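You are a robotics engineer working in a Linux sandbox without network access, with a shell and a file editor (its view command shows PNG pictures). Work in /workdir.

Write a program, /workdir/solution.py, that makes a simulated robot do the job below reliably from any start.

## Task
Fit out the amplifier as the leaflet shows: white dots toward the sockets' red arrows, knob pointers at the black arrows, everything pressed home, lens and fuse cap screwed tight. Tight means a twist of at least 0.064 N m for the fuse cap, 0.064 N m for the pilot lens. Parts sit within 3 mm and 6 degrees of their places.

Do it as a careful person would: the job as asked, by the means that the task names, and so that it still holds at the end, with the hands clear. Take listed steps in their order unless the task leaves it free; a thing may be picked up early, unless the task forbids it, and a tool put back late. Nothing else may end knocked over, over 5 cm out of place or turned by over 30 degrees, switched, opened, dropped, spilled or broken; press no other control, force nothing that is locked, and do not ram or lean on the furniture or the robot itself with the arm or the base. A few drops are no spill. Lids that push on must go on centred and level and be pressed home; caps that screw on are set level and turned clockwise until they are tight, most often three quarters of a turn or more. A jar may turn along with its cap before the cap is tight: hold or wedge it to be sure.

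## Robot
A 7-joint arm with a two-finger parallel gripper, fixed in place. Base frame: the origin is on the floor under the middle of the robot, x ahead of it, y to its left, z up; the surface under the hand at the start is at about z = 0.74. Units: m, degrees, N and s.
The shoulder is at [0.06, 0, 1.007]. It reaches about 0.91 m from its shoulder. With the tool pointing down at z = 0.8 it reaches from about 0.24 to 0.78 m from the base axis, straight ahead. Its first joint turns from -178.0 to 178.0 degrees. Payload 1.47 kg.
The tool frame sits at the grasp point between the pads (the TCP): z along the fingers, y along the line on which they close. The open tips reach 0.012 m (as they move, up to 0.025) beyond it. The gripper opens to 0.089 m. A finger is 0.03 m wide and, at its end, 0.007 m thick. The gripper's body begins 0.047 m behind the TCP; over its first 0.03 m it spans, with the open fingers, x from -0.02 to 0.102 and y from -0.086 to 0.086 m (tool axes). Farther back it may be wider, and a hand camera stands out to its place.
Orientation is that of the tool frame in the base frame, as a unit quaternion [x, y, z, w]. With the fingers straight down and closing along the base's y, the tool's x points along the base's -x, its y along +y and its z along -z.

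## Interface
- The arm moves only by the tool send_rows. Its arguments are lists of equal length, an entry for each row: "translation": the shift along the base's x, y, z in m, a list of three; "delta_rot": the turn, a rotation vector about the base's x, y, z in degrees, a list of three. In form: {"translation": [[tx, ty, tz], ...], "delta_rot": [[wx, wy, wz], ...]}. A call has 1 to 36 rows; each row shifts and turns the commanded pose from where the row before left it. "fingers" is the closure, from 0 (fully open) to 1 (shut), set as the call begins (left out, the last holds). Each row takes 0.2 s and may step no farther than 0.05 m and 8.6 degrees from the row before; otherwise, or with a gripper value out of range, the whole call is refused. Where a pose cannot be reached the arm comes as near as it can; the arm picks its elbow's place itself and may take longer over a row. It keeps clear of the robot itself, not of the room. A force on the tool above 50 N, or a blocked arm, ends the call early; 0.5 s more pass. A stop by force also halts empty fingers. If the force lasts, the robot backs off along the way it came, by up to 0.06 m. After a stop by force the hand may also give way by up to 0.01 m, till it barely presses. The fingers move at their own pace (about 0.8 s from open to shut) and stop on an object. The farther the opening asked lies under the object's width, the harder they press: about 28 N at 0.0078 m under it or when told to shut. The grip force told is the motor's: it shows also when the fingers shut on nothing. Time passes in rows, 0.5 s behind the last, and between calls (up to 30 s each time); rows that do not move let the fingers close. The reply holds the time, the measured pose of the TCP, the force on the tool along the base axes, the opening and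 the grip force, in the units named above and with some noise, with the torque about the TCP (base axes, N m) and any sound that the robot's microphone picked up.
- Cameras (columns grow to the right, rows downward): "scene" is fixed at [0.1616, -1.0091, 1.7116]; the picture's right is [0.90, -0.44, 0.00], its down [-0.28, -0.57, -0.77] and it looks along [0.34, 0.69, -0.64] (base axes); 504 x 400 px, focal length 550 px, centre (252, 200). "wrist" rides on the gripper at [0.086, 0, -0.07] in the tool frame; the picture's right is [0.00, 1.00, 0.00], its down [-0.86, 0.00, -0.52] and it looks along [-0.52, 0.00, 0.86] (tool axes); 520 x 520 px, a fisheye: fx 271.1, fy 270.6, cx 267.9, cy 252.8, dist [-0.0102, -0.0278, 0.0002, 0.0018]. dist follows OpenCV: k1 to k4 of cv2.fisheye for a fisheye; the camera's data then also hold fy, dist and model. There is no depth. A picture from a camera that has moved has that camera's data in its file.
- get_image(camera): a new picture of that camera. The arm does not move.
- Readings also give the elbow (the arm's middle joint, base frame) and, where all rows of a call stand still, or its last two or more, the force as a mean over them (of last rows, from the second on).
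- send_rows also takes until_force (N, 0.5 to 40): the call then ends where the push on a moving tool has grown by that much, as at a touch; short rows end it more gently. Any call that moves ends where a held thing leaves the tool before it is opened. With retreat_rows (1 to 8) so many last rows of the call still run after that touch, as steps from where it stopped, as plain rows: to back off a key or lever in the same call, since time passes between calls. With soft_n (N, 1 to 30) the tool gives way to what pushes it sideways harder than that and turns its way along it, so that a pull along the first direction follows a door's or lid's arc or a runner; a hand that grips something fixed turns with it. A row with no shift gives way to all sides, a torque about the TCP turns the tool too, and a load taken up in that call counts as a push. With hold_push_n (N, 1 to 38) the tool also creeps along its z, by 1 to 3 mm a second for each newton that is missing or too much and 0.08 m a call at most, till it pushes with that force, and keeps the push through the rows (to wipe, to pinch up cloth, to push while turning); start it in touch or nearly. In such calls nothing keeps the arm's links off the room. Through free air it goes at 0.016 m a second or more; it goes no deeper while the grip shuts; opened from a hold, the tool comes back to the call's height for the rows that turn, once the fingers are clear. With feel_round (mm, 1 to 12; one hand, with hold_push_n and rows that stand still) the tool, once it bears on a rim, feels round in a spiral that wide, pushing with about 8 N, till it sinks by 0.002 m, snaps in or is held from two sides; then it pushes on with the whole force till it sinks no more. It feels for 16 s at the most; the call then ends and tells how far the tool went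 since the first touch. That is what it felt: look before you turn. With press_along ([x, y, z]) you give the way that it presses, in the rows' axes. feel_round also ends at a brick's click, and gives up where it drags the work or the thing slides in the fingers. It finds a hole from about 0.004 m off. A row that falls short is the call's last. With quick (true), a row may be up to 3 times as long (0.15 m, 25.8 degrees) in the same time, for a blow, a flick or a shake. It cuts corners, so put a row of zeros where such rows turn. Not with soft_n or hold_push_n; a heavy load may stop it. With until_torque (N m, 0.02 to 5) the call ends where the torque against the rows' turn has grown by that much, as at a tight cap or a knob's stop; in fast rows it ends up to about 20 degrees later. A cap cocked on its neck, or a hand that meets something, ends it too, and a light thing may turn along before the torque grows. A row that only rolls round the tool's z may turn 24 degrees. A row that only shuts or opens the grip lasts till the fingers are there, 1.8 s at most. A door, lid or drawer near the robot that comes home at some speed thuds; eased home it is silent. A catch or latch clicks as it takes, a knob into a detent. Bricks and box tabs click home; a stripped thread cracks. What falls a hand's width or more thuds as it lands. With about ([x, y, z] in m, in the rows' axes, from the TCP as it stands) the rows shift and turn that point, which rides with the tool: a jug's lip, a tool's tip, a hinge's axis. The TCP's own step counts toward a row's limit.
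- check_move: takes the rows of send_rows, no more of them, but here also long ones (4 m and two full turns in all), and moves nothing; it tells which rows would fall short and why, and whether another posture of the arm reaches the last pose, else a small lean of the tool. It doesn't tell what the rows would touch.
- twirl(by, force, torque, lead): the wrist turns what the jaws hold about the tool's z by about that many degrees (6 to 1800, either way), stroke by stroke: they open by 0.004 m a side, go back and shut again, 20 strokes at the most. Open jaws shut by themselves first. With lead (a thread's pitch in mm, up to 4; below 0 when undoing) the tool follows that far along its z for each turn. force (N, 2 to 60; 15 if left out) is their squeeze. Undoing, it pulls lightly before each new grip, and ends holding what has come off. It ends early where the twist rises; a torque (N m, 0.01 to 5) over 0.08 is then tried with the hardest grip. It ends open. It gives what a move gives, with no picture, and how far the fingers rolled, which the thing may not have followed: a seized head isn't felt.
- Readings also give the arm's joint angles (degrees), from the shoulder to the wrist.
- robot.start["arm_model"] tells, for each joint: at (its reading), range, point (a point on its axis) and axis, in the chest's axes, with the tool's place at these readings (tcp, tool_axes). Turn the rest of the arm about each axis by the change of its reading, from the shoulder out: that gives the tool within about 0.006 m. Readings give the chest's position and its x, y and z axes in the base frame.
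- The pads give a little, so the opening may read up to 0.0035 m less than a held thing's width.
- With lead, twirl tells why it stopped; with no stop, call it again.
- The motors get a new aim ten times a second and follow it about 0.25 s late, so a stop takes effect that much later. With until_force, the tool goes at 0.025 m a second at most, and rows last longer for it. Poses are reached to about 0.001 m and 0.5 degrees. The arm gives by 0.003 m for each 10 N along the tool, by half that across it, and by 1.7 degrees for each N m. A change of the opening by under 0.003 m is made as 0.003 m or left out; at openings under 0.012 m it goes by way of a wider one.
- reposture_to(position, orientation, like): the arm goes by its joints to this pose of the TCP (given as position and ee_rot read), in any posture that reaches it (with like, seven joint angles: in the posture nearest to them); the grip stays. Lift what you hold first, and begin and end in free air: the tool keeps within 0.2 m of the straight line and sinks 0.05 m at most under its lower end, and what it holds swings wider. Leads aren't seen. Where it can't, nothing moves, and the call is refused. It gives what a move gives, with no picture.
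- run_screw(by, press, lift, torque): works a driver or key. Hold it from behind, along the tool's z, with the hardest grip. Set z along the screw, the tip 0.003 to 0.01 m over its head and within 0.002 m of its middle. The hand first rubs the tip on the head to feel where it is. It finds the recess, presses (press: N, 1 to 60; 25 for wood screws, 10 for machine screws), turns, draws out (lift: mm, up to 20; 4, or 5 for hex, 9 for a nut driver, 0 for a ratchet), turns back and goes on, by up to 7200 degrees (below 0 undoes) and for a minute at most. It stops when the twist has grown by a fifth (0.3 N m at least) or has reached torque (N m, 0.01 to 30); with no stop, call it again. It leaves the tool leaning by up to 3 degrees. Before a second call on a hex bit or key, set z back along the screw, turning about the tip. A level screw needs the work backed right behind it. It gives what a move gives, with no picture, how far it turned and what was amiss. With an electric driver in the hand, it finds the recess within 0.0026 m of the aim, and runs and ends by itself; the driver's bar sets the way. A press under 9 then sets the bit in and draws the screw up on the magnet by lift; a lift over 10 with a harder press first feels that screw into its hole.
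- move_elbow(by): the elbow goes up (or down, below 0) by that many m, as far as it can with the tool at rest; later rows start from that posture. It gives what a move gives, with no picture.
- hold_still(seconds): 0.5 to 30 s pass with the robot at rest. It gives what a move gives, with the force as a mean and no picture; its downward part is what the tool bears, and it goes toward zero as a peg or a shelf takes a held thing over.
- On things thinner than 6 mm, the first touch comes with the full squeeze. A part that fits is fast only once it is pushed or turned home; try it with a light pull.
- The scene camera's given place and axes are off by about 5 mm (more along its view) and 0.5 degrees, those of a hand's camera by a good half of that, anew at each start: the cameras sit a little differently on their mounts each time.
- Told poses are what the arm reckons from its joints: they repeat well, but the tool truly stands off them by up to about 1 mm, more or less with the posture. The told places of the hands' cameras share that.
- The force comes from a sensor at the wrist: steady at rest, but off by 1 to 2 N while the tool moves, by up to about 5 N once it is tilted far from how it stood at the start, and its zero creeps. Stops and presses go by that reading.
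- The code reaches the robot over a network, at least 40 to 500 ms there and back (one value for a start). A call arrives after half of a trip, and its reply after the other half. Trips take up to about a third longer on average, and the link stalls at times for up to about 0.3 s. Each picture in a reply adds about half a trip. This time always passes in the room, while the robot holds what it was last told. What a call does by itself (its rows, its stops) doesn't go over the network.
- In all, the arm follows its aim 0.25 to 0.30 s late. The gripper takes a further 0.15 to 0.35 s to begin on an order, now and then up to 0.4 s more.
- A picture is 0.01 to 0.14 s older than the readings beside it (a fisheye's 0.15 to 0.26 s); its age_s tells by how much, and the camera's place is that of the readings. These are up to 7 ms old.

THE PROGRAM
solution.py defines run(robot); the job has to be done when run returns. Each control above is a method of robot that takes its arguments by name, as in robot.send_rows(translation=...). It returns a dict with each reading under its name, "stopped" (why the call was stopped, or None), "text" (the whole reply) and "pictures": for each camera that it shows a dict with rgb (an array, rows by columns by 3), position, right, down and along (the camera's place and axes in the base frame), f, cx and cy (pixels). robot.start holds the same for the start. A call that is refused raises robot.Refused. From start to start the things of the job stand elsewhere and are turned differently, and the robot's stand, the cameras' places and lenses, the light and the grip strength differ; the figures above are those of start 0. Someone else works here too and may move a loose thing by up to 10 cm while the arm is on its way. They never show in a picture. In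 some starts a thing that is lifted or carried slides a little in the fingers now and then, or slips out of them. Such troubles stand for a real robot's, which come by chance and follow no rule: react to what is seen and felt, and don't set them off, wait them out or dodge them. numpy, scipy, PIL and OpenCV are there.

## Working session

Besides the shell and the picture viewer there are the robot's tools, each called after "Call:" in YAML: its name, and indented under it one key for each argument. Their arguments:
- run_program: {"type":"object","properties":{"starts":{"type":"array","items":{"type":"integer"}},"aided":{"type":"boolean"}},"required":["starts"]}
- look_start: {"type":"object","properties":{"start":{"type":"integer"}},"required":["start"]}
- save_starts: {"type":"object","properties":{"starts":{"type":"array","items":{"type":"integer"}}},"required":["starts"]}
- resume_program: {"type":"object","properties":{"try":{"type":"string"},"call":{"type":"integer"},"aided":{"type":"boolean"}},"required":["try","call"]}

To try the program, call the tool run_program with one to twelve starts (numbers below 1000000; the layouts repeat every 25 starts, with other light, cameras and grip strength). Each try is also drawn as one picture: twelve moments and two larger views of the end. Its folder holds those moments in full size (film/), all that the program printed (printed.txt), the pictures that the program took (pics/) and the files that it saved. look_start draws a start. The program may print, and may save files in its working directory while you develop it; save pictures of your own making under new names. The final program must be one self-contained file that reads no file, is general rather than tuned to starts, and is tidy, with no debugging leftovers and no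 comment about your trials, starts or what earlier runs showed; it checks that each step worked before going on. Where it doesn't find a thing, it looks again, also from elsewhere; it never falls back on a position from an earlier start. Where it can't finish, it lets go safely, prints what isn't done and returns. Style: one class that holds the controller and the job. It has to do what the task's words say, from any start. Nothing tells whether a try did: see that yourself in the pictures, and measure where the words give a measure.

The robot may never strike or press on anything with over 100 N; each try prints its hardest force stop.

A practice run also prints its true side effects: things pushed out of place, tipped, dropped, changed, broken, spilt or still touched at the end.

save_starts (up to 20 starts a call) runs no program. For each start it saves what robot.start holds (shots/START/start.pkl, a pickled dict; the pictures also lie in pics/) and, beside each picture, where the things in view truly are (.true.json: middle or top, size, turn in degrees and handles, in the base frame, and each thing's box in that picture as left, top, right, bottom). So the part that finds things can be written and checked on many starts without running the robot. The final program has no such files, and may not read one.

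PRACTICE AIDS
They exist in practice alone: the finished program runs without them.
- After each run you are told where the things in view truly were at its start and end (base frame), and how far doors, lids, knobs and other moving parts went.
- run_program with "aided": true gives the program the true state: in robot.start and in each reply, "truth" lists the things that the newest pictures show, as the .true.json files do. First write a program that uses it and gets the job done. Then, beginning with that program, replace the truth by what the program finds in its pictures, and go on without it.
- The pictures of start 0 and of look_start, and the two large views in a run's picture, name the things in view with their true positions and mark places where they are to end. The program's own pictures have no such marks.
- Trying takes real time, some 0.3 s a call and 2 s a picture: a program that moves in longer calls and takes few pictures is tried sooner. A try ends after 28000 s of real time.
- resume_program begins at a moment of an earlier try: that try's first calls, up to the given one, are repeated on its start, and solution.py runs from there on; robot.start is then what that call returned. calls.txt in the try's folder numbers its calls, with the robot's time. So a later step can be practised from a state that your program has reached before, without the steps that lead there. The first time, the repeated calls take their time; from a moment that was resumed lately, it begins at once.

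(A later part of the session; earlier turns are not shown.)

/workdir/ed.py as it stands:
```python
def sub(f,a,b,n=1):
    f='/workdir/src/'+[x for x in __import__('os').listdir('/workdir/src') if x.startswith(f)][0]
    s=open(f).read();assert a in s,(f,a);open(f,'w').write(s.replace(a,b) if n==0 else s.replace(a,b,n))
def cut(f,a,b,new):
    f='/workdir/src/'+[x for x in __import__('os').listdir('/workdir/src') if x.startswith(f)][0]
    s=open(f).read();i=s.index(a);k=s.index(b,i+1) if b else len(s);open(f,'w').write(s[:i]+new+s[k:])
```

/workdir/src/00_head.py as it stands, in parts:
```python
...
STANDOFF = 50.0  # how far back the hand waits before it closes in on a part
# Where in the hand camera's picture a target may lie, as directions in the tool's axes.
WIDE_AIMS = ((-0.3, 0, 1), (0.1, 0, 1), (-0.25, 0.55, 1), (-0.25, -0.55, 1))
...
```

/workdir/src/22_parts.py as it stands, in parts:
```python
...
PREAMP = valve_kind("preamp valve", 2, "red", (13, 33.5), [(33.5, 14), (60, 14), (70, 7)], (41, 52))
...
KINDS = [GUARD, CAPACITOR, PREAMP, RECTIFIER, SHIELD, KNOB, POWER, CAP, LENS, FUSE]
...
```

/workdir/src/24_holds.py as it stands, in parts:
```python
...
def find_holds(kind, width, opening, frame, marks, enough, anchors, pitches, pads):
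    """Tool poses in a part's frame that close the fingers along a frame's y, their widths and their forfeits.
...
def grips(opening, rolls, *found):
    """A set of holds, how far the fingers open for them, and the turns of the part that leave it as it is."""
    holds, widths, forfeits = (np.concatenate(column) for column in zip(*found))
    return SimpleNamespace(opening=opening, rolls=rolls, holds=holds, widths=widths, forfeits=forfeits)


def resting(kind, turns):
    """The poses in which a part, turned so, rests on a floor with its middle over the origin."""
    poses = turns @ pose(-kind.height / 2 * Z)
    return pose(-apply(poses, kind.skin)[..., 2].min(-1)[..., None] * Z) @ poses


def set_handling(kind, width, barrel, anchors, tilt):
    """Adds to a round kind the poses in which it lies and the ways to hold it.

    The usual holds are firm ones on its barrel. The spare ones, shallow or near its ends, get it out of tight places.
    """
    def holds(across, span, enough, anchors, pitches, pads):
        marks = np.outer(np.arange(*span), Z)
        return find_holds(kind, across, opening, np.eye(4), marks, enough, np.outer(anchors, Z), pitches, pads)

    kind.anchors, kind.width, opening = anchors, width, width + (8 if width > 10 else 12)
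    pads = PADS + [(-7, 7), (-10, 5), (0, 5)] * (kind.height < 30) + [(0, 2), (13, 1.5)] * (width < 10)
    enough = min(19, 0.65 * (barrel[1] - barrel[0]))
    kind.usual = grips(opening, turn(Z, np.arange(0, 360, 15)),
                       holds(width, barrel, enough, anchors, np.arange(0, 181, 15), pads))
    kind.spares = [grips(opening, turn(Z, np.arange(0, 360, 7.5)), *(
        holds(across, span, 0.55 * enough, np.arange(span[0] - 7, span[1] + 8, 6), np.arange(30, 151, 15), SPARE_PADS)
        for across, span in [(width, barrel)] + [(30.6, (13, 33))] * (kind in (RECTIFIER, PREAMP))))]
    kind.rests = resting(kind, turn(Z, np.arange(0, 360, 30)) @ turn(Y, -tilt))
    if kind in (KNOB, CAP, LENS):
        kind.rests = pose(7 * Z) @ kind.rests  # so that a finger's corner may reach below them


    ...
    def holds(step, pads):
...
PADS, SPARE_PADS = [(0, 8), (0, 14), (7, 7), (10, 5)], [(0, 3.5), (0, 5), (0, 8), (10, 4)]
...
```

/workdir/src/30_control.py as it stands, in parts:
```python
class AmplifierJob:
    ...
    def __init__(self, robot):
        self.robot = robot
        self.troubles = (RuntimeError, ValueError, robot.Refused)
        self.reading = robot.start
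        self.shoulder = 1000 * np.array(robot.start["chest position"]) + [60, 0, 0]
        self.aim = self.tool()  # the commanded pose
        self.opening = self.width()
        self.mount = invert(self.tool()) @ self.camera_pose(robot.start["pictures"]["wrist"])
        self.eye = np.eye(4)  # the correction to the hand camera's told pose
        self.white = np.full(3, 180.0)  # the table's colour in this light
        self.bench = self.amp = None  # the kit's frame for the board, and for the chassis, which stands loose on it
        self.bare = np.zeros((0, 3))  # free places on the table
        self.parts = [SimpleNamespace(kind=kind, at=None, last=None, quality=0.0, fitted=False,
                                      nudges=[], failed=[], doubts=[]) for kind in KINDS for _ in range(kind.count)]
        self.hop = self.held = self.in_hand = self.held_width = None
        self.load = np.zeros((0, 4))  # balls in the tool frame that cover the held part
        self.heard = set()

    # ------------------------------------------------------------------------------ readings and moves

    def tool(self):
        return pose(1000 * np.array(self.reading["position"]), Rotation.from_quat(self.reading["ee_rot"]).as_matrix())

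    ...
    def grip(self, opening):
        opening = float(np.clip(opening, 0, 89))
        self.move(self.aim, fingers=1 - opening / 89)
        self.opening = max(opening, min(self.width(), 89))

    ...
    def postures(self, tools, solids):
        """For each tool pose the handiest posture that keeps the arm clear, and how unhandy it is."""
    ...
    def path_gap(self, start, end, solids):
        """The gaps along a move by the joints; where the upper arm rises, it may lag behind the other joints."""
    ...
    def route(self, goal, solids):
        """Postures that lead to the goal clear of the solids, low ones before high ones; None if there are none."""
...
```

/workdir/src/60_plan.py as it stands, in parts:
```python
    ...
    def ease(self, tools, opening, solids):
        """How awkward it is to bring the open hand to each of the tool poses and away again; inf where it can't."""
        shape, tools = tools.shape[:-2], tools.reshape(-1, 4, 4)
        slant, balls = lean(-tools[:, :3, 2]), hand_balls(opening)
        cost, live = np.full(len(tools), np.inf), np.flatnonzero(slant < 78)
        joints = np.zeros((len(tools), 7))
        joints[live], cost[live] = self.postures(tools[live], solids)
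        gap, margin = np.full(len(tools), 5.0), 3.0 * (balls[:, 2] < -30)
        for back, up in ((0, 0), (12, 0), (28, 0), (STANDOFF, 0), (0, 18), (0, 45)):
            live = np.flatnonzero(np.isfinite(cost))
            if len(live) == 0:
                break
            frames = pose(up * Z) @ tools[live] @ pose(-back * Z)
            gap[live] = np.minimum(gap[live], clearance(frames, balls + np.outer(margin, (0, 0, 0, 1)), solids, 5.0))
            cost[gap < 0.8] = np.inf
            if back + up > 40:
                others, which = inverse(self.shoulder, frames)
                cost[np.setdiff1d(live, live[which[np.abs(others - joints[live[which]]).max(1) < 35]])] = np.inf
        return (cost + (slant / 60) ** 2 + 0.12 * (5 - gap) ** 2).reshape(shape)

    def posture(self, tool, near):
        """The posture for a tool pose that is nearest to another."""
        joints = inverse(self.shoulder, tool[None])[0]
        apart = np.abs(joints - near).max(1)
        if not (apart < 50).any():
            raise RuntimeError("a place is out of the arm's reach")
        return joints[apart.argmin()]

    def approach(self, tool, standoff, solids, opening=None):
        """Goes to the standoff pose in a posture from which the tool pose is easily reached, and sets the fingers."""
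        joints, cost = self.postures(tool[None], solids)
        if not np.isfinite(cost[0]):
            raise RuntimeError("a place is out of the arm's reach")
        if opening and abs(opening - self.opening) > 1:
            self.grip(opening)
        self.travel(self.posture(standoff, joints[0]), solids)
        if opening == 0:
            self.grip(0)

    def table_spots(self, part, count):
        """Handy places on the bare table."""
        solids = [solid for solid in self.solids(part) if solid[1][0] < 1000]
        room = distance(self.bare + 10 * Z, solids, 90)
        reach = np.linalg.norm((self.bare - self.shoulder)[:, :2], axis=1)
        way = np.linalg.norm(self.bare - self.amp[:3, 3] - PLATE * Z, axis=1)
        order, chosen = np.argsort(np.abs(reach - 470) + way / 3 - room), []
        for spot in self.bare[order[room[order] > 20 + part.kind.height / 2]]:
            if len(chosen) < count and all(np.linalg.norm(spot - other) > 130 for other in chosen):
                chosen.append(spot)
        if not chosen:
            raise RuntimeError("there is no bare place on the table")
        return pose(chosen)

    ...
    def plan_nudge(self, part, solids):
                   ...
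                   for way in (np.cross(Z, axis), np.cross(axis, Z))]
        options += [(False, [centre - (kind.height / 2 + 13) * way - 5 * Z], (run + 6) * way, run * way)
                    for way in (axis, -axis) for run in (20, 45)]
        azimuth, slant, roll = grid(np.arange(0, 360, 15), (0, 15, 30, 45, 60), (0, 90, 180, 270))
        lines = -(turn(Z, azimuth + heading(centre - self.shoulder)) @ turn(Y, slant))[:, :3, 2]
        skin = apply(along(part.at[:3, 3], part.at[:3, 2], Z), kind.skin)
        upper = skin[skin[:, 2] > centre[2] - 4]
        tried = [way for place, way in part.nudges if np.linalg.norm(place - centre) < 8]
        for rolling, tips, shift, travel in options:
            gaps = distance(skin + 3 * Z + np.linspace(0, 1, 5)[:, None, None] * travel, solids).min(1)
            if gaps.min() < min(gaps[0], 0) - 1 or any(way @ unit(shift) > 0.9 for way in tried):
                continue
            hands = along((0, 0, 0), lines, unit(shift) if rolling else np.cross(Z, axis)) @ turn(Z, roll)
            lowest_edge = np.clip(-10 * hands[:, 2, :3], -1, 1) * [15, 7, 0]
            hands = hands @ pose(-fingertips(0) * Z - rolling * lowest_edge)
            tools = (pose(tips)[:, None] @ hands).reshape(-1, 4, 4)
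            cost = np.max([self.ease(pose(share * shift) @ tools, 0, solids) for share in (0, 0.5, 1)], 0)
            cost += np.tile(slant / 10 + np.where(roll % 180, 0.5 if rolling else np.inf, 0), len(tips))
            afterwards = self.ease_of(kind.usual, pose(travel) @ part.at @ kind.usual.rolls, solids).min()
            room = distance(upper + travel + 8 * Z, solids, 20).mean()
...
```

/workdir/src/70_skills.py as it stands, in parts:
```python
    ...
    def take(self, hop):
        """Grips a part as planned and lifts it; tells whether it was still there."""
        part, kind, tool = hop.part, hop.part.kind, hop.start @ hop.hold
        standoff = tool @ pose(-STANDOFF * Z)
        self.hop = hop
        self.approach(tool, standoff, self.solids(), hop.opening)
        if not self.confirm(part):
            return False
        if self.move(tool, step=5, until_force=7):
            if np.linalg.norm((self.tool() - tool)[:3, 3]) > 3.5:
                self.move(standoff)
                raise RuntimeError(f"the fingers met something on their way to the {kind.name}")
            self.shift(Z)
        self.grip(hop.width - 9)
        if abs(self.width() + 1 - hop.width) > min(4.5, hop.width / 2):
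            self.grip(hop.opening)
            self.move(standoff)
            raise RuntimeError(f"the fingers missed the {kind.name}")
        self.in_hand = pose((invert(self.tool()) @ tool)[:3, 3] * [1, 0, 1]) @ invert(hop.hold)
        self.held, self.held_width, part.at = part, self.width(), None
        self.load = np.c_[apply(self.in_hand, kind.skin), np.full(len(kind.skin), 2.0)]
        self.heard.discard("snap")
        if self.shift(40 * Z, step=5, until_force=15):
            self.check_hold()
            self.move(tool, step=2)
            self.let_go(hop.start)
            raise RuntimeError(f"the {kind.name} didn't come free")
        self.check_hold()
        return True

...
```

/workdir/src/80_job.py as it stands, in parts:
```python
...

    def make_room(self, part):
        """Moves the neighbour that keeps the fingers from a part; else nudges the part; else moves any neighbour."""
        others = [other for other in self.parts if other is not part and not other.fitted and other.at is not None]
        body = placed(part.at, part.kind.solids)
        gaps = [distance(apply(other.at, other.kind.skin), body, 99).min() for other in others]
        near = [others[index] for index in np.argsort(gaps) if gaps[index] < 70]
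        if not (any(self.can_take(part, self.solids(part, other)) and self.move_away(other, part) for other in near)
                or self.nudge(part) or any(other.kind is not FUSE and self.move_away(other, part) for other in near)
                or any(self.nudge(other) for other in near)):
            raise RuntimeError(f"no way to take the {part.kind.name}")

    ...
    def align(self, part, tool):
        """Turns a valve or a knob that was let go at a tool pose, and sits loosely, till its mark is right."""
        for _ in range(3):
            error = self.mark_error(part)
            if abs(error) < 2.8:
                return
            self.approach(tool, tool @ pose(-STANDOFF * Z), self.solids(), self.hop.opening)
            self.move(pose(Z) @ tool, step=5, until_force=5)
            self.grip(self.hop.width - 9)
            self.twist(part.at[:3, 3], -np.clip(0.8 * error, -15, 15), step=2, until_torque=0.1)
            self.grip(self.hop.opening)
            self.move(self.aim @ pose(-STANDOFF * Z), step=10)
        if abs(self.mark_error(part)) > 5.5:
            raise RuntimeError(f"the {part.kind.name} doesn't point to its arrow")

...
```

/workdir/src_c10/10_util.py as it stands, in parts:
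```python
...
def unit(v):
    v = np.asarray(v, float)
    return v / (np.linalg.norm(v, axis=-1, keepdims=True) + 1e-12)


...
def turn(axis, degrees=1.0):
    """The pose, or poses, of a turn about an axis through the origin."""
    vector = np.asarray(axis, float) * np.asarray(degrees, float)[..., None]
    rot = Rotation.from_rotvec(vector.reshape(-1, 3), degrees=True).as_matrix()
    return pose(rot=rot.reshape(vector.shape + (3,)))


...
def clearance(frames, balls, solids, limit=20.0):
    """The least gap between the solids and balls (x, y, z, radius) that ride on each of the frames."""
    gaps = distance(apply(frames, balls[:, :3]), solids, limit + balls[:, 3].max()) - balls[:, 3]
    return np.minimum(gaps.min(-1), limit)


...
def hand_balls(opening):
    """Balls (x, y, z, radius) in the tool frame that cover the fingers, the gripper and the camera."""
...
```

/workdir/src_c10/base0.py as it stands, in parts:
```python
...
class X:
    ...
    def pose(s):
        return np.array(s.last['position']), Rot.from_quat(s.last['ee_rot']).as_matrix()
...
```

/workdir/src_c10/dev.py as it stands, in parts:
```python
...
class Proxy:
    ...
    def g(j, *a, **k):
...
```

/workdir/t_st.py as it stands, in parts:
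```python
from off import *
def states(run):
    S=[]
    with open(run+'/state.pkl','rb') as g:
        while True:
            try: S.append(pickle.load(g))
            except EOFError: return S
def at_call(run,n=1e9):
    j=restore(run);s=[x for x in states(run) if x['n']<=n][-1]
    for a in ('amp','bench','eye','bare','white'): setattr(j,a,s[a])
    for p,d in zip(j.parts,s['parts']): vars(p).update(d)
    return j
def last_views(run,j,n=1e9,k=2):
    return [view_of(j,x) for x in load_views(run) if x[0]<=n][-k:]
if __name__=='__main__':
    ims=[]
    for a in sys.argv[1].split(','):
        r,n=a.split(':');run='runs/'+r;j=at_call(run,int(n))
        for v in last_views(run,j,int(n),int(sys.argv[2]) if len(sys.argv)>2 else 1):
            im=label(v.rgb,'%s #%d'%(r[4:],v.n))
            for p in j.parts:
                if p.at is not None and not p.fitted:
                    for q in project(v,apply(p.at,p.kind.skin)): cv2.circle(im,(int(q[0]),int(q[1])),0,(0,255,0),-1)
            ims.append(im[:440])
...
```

View /workdir/tmp/a.png

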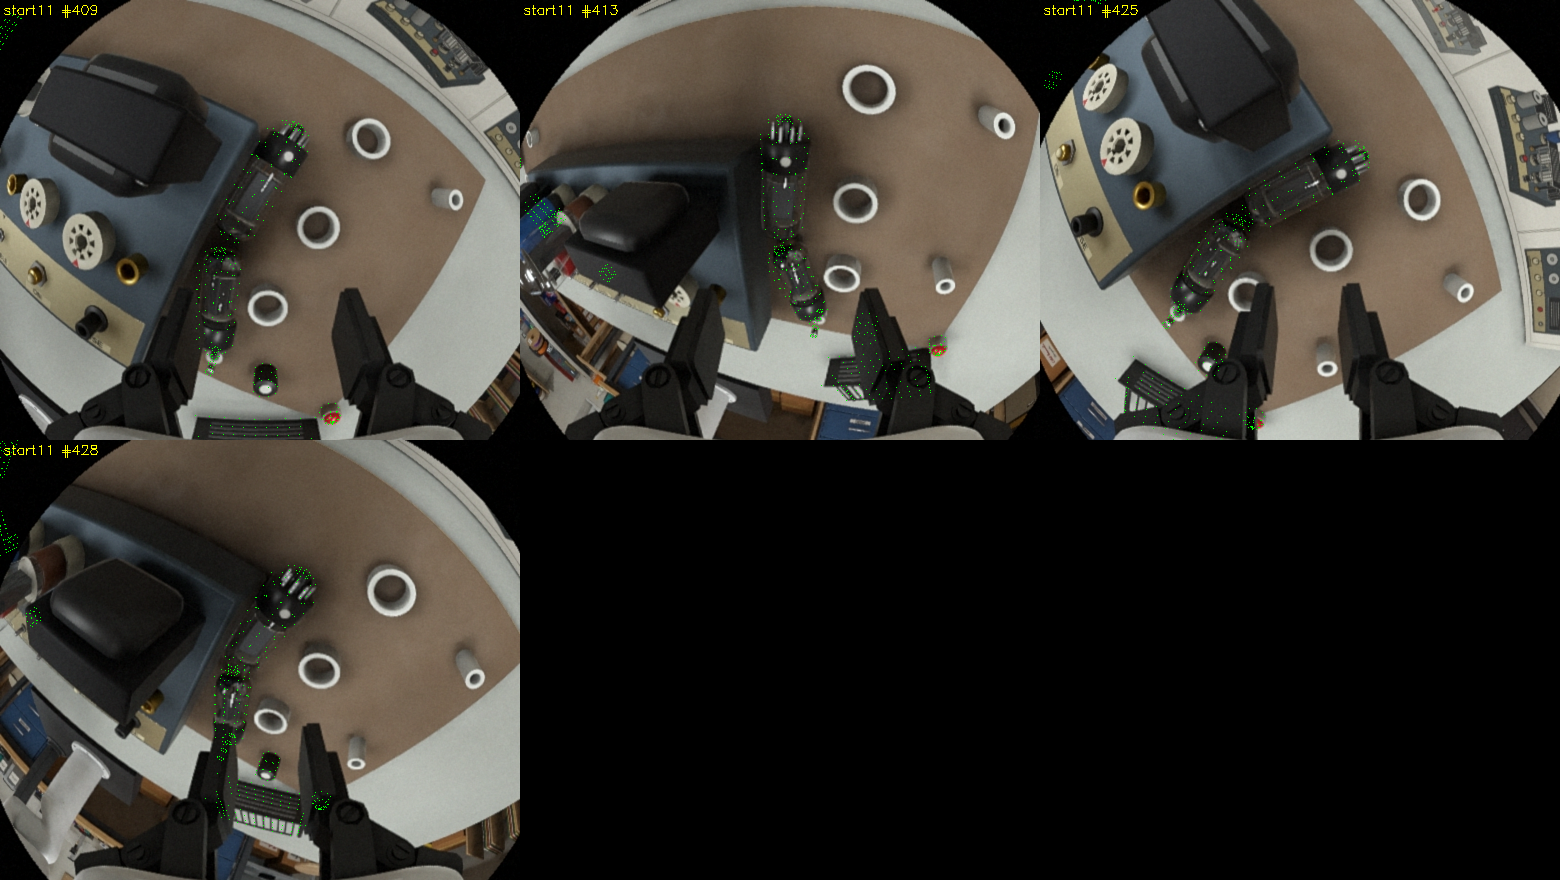

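```bash
cd /workdir && cat > tmp/e1.py <<'EOF'
from ed import *
sub('00','''# Where in the hand camera's''','''MARGIN = 3.0  # the room that is left round the gripper's body, unless a part can't be taken so
# Where in the hand camera's''')
sub('30','''        self.heard = set()
''','''        self.heard = set()
        self.margin = MARGIN
''')
sub('30','''        for _ in range(3):
            stops = self.route(goal, solids)''','''        if self.path_gap(goal, goal, solids)[0] < -3:
            raise RuntimeError("there is no room for the hand")
        for _ in range(3):
            stops = self.route(goal, solids)''')
sub('60','''        gap, margin = np.full(len(tools), 5.0), 3.0 * (balls[:, 2] < -30)
''','''        gap, body = np.full(len(tools), 5.0), np.outer(balls[:, 2] < -30, (0, 0, 0, 1))
''')
sub('60','''            gap[live] = np.minimum(gap[live], clearance(frames, balls + np.outer(margin, (0, 0, 0, 1)), solids, 5.0))
''','''            margin = MARGIN if back == STANDOFF else self.margin
            gap[live] = np.minimum(gap[live], clearance(frames, balls + margin * body, solids, 5.0))
''')
cut('60','    def approach(','    def table_spots(','''    def approach(self, tool, standoff, solids, opening=None):
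        """Sets the fingers, and goes to the standoff pose in a posture from which the tool pose is easily reached."""
        joints, cost = self.postures(tool[None], solids)
        if not np.isfinite(cost[0]):
            raise RuntimeError("a place is out of the arm's reach")
        if opening is not None and abs(opening - self.opening) > 1:
            if clearance(self.aim, hand_balls(opening), solids) < 5:
                self.shift(35 * Z, step=10, until_force=10)
            self.grip(opening)
        self.travel(self.posture(standoff, joints[0]), solids)

''')
sub('60','''        for rolling, tips, shift, travel in options:
''','''        farthest = max(np.linalg.norm(centre - self.shoulder) + 3, 840)
        for rolling, tips, shift, travel in options:
''')
sub('60','''            if gaps.min() < min(gaps[0], 0) - 1 or any(way @ unit(shift) > 0.9 for way in tried):
''','''            if (gaps.min() < min(gaps[0], 0) - 1 or any(way @ unit(shift) > 0.9 for way in tried)
                    or np.linalg.norm(centre + travel - self.shoulder) > farthest):
''')
sub('70','''        self.hop = hop
''','''        self.hop, self.margin = hop, MARGIN
''')
cut('80','    def make_room(','        others = [','''    def make_room(self, part):
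        """Moves the neighbour that keeps the fingers from a part; else nudges the part; else moves any neighbour.

        Where none of that can be done, the hand is allowed to pass closer to things, as it feels its way in.
        """
''')
sub('80','''            raise RuntimeError(f"no way to take the {part.kind.name}")''','''            self.margin -= MARGIN
            if self.margin < -MARGIN:
                self.margin = MARGIN
                raise RuntimeError(f"no way to take the {part.kind.name}")''')
sub('24','''    kind.rests = resting(kind, turn(Z, np.arange(0, 360, 30)) @ turn(Y, -tilt))
''','''    if 30 < kind.height <= 80:
        crosswise, opening = pose(kind.height / 2 * Z) @ turn(X, 90), min(kind.height + 12, 88)
        kind.spares.append(grips(opening, kind.spares[0].rolls, find_holds(
            kind, kind.height, opening, crosswise, np.zeros((1, 3)), 1, [(0, 0, 0)], (0,), PADS[:2])))
    kind.rests = resting(kind, turn(Z, np.arange(0, 360, 30)) @ turn(Y, -tilt))
''')
sub('24','''The spare ones, shallow or near its ends, get it out of tight places.
''','''The spare ones get it out of tight places: they are shallow,
    near its ends, or from end to end.
''')
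EOF
PYTHONPATH=.:$PYTHONPATH python tmp/e1.py; python - <<'EOF'
import sys;sys.path.insert(0,'/workdir')
from off import *
for k in KINDS: print(k.name,[(len(g.holds),g.opening) for g in k.spares])
print(PREAMP.spares[-1].forfeits,PREAMP.spares[-1].holds[0])
EOF
python t_plan.py 035_start121:344,035_start121:357,035_start121:399 4 & python t_plan.py 035_start46:563,035_start46:580,035_start46:597 6; wait
```

```text
guard [(2694, 60), (1104, 24)]
capacitor [(620, 40.8), (4, 88)]
preamp valve [(630, 36), (4, 82)]
rectifier [(624, 45)]
shield [(770, 47), (4, 88)]
knob [(304, 31.2)]
power valve [(730, 37.6)]
fuse cap [(364, 28.8)]
lens [(258, 28.8)]
fuse [(352, 18), (4, 44)]
[0.1 0.1 0.1 0.1] [[ -1.    0.    0.   -0. ]
 [  0.    0.    1.  -10.2]
 [ -0.    1.   -0.   35. ]
 [  0.    0.    0.    1. ]]
035_start121:344 20s pre ROLL ESC5.2/30>3 8.6/3>3 4.8/63>30 0.9/0>0
035_start46:563 24s pow ESC4.1/15>14 5.3/61>30 0.8/0>0
035_start46:580 24s pow ESC3.8/16>14 5.3/61>30 0.8/0>0
035_start121:357 44s pre ROLL PUSH ROLL ROLL ESC3.2/22>3 8.6/3>3 4.8/63>30 0.9/0>0
035_start46:597 26s pow ESC3.4/16>14 5.3/61>30 0.8/0>0
035_start121:399 29s pre ROLL ROLL ESC5.4/30>3 8.6/3>3 4.8/63>30 0.9/0>0
```

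```bash
cd /workdir && ls && cat build.sh && wc -l src/*.py && cp -r src src_c11
```

```text
__pycache__
ba1.py
build.sh
clean_v1.py
ed.py
exp
k.sh
kin_test.py
l.sh
lint.py
ll.sh
meas.py
off.py
pics
r.sh
runs
s.sh
shots
solution.py
src
src_c10
src_c6
src_c7
src_c8
src_c9
start0
t_a.py
t_cal.py
t_cand.py
t_col.py
t_crop.py
t_dbg.py
t_det.py
t_dim.py
t_dot.py
t_end.py
t_end2.py
t_eq.py
t_fin.py
t_g.py
t_gap.py
t_gmm.py
t_h.py
t_hand.py
t_hand2.py
t_hist.py
t_ik.py
t_k.py
t_kit.py
t_knob.py
t_knob2.py
t_lamp.py
t_lay.py
t_map.py
t_none.py
t_plan.py
t_q.py
t_res.py
t_rich.py
t_ring.py
t_roll.py
t_scr.py
t_sh.py
t_shd.py
t_shd2.py
t_show.py
t_st.py
t_sur.py
t_sv.py
t_true.py
t_v.py
t_x.py
t_yaw.py
tmp
tools_sheet.py
#!/bin/sh
# build.sh [experiment file]: without one, the clean program
if [ -n "$1" ]; then cat src/[0-8]*.py src/dev.py "$1" > solution.py; else cat src/[0-9]*.py > solution.py; fi
python3 -m py_compile solution.py && wc -l solution.py
    25 src/00_head.py
   252 src/10_util.py
    39 src/20_kit.py
   171 src/22_parts.py
   107 src/24_holds.py
   175 src/30_control.py
   171 src/40_camera.py
   319 src/50_see.py
   167 src/55_marks.py
   190 src/60_plan.py
   221 src/70_skills.py
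   264 src/80_job.py
     4 src/90_run.py
    90 src/base0.py
   108 src/dev.py
    47 src/vt.py
  2350 total
```

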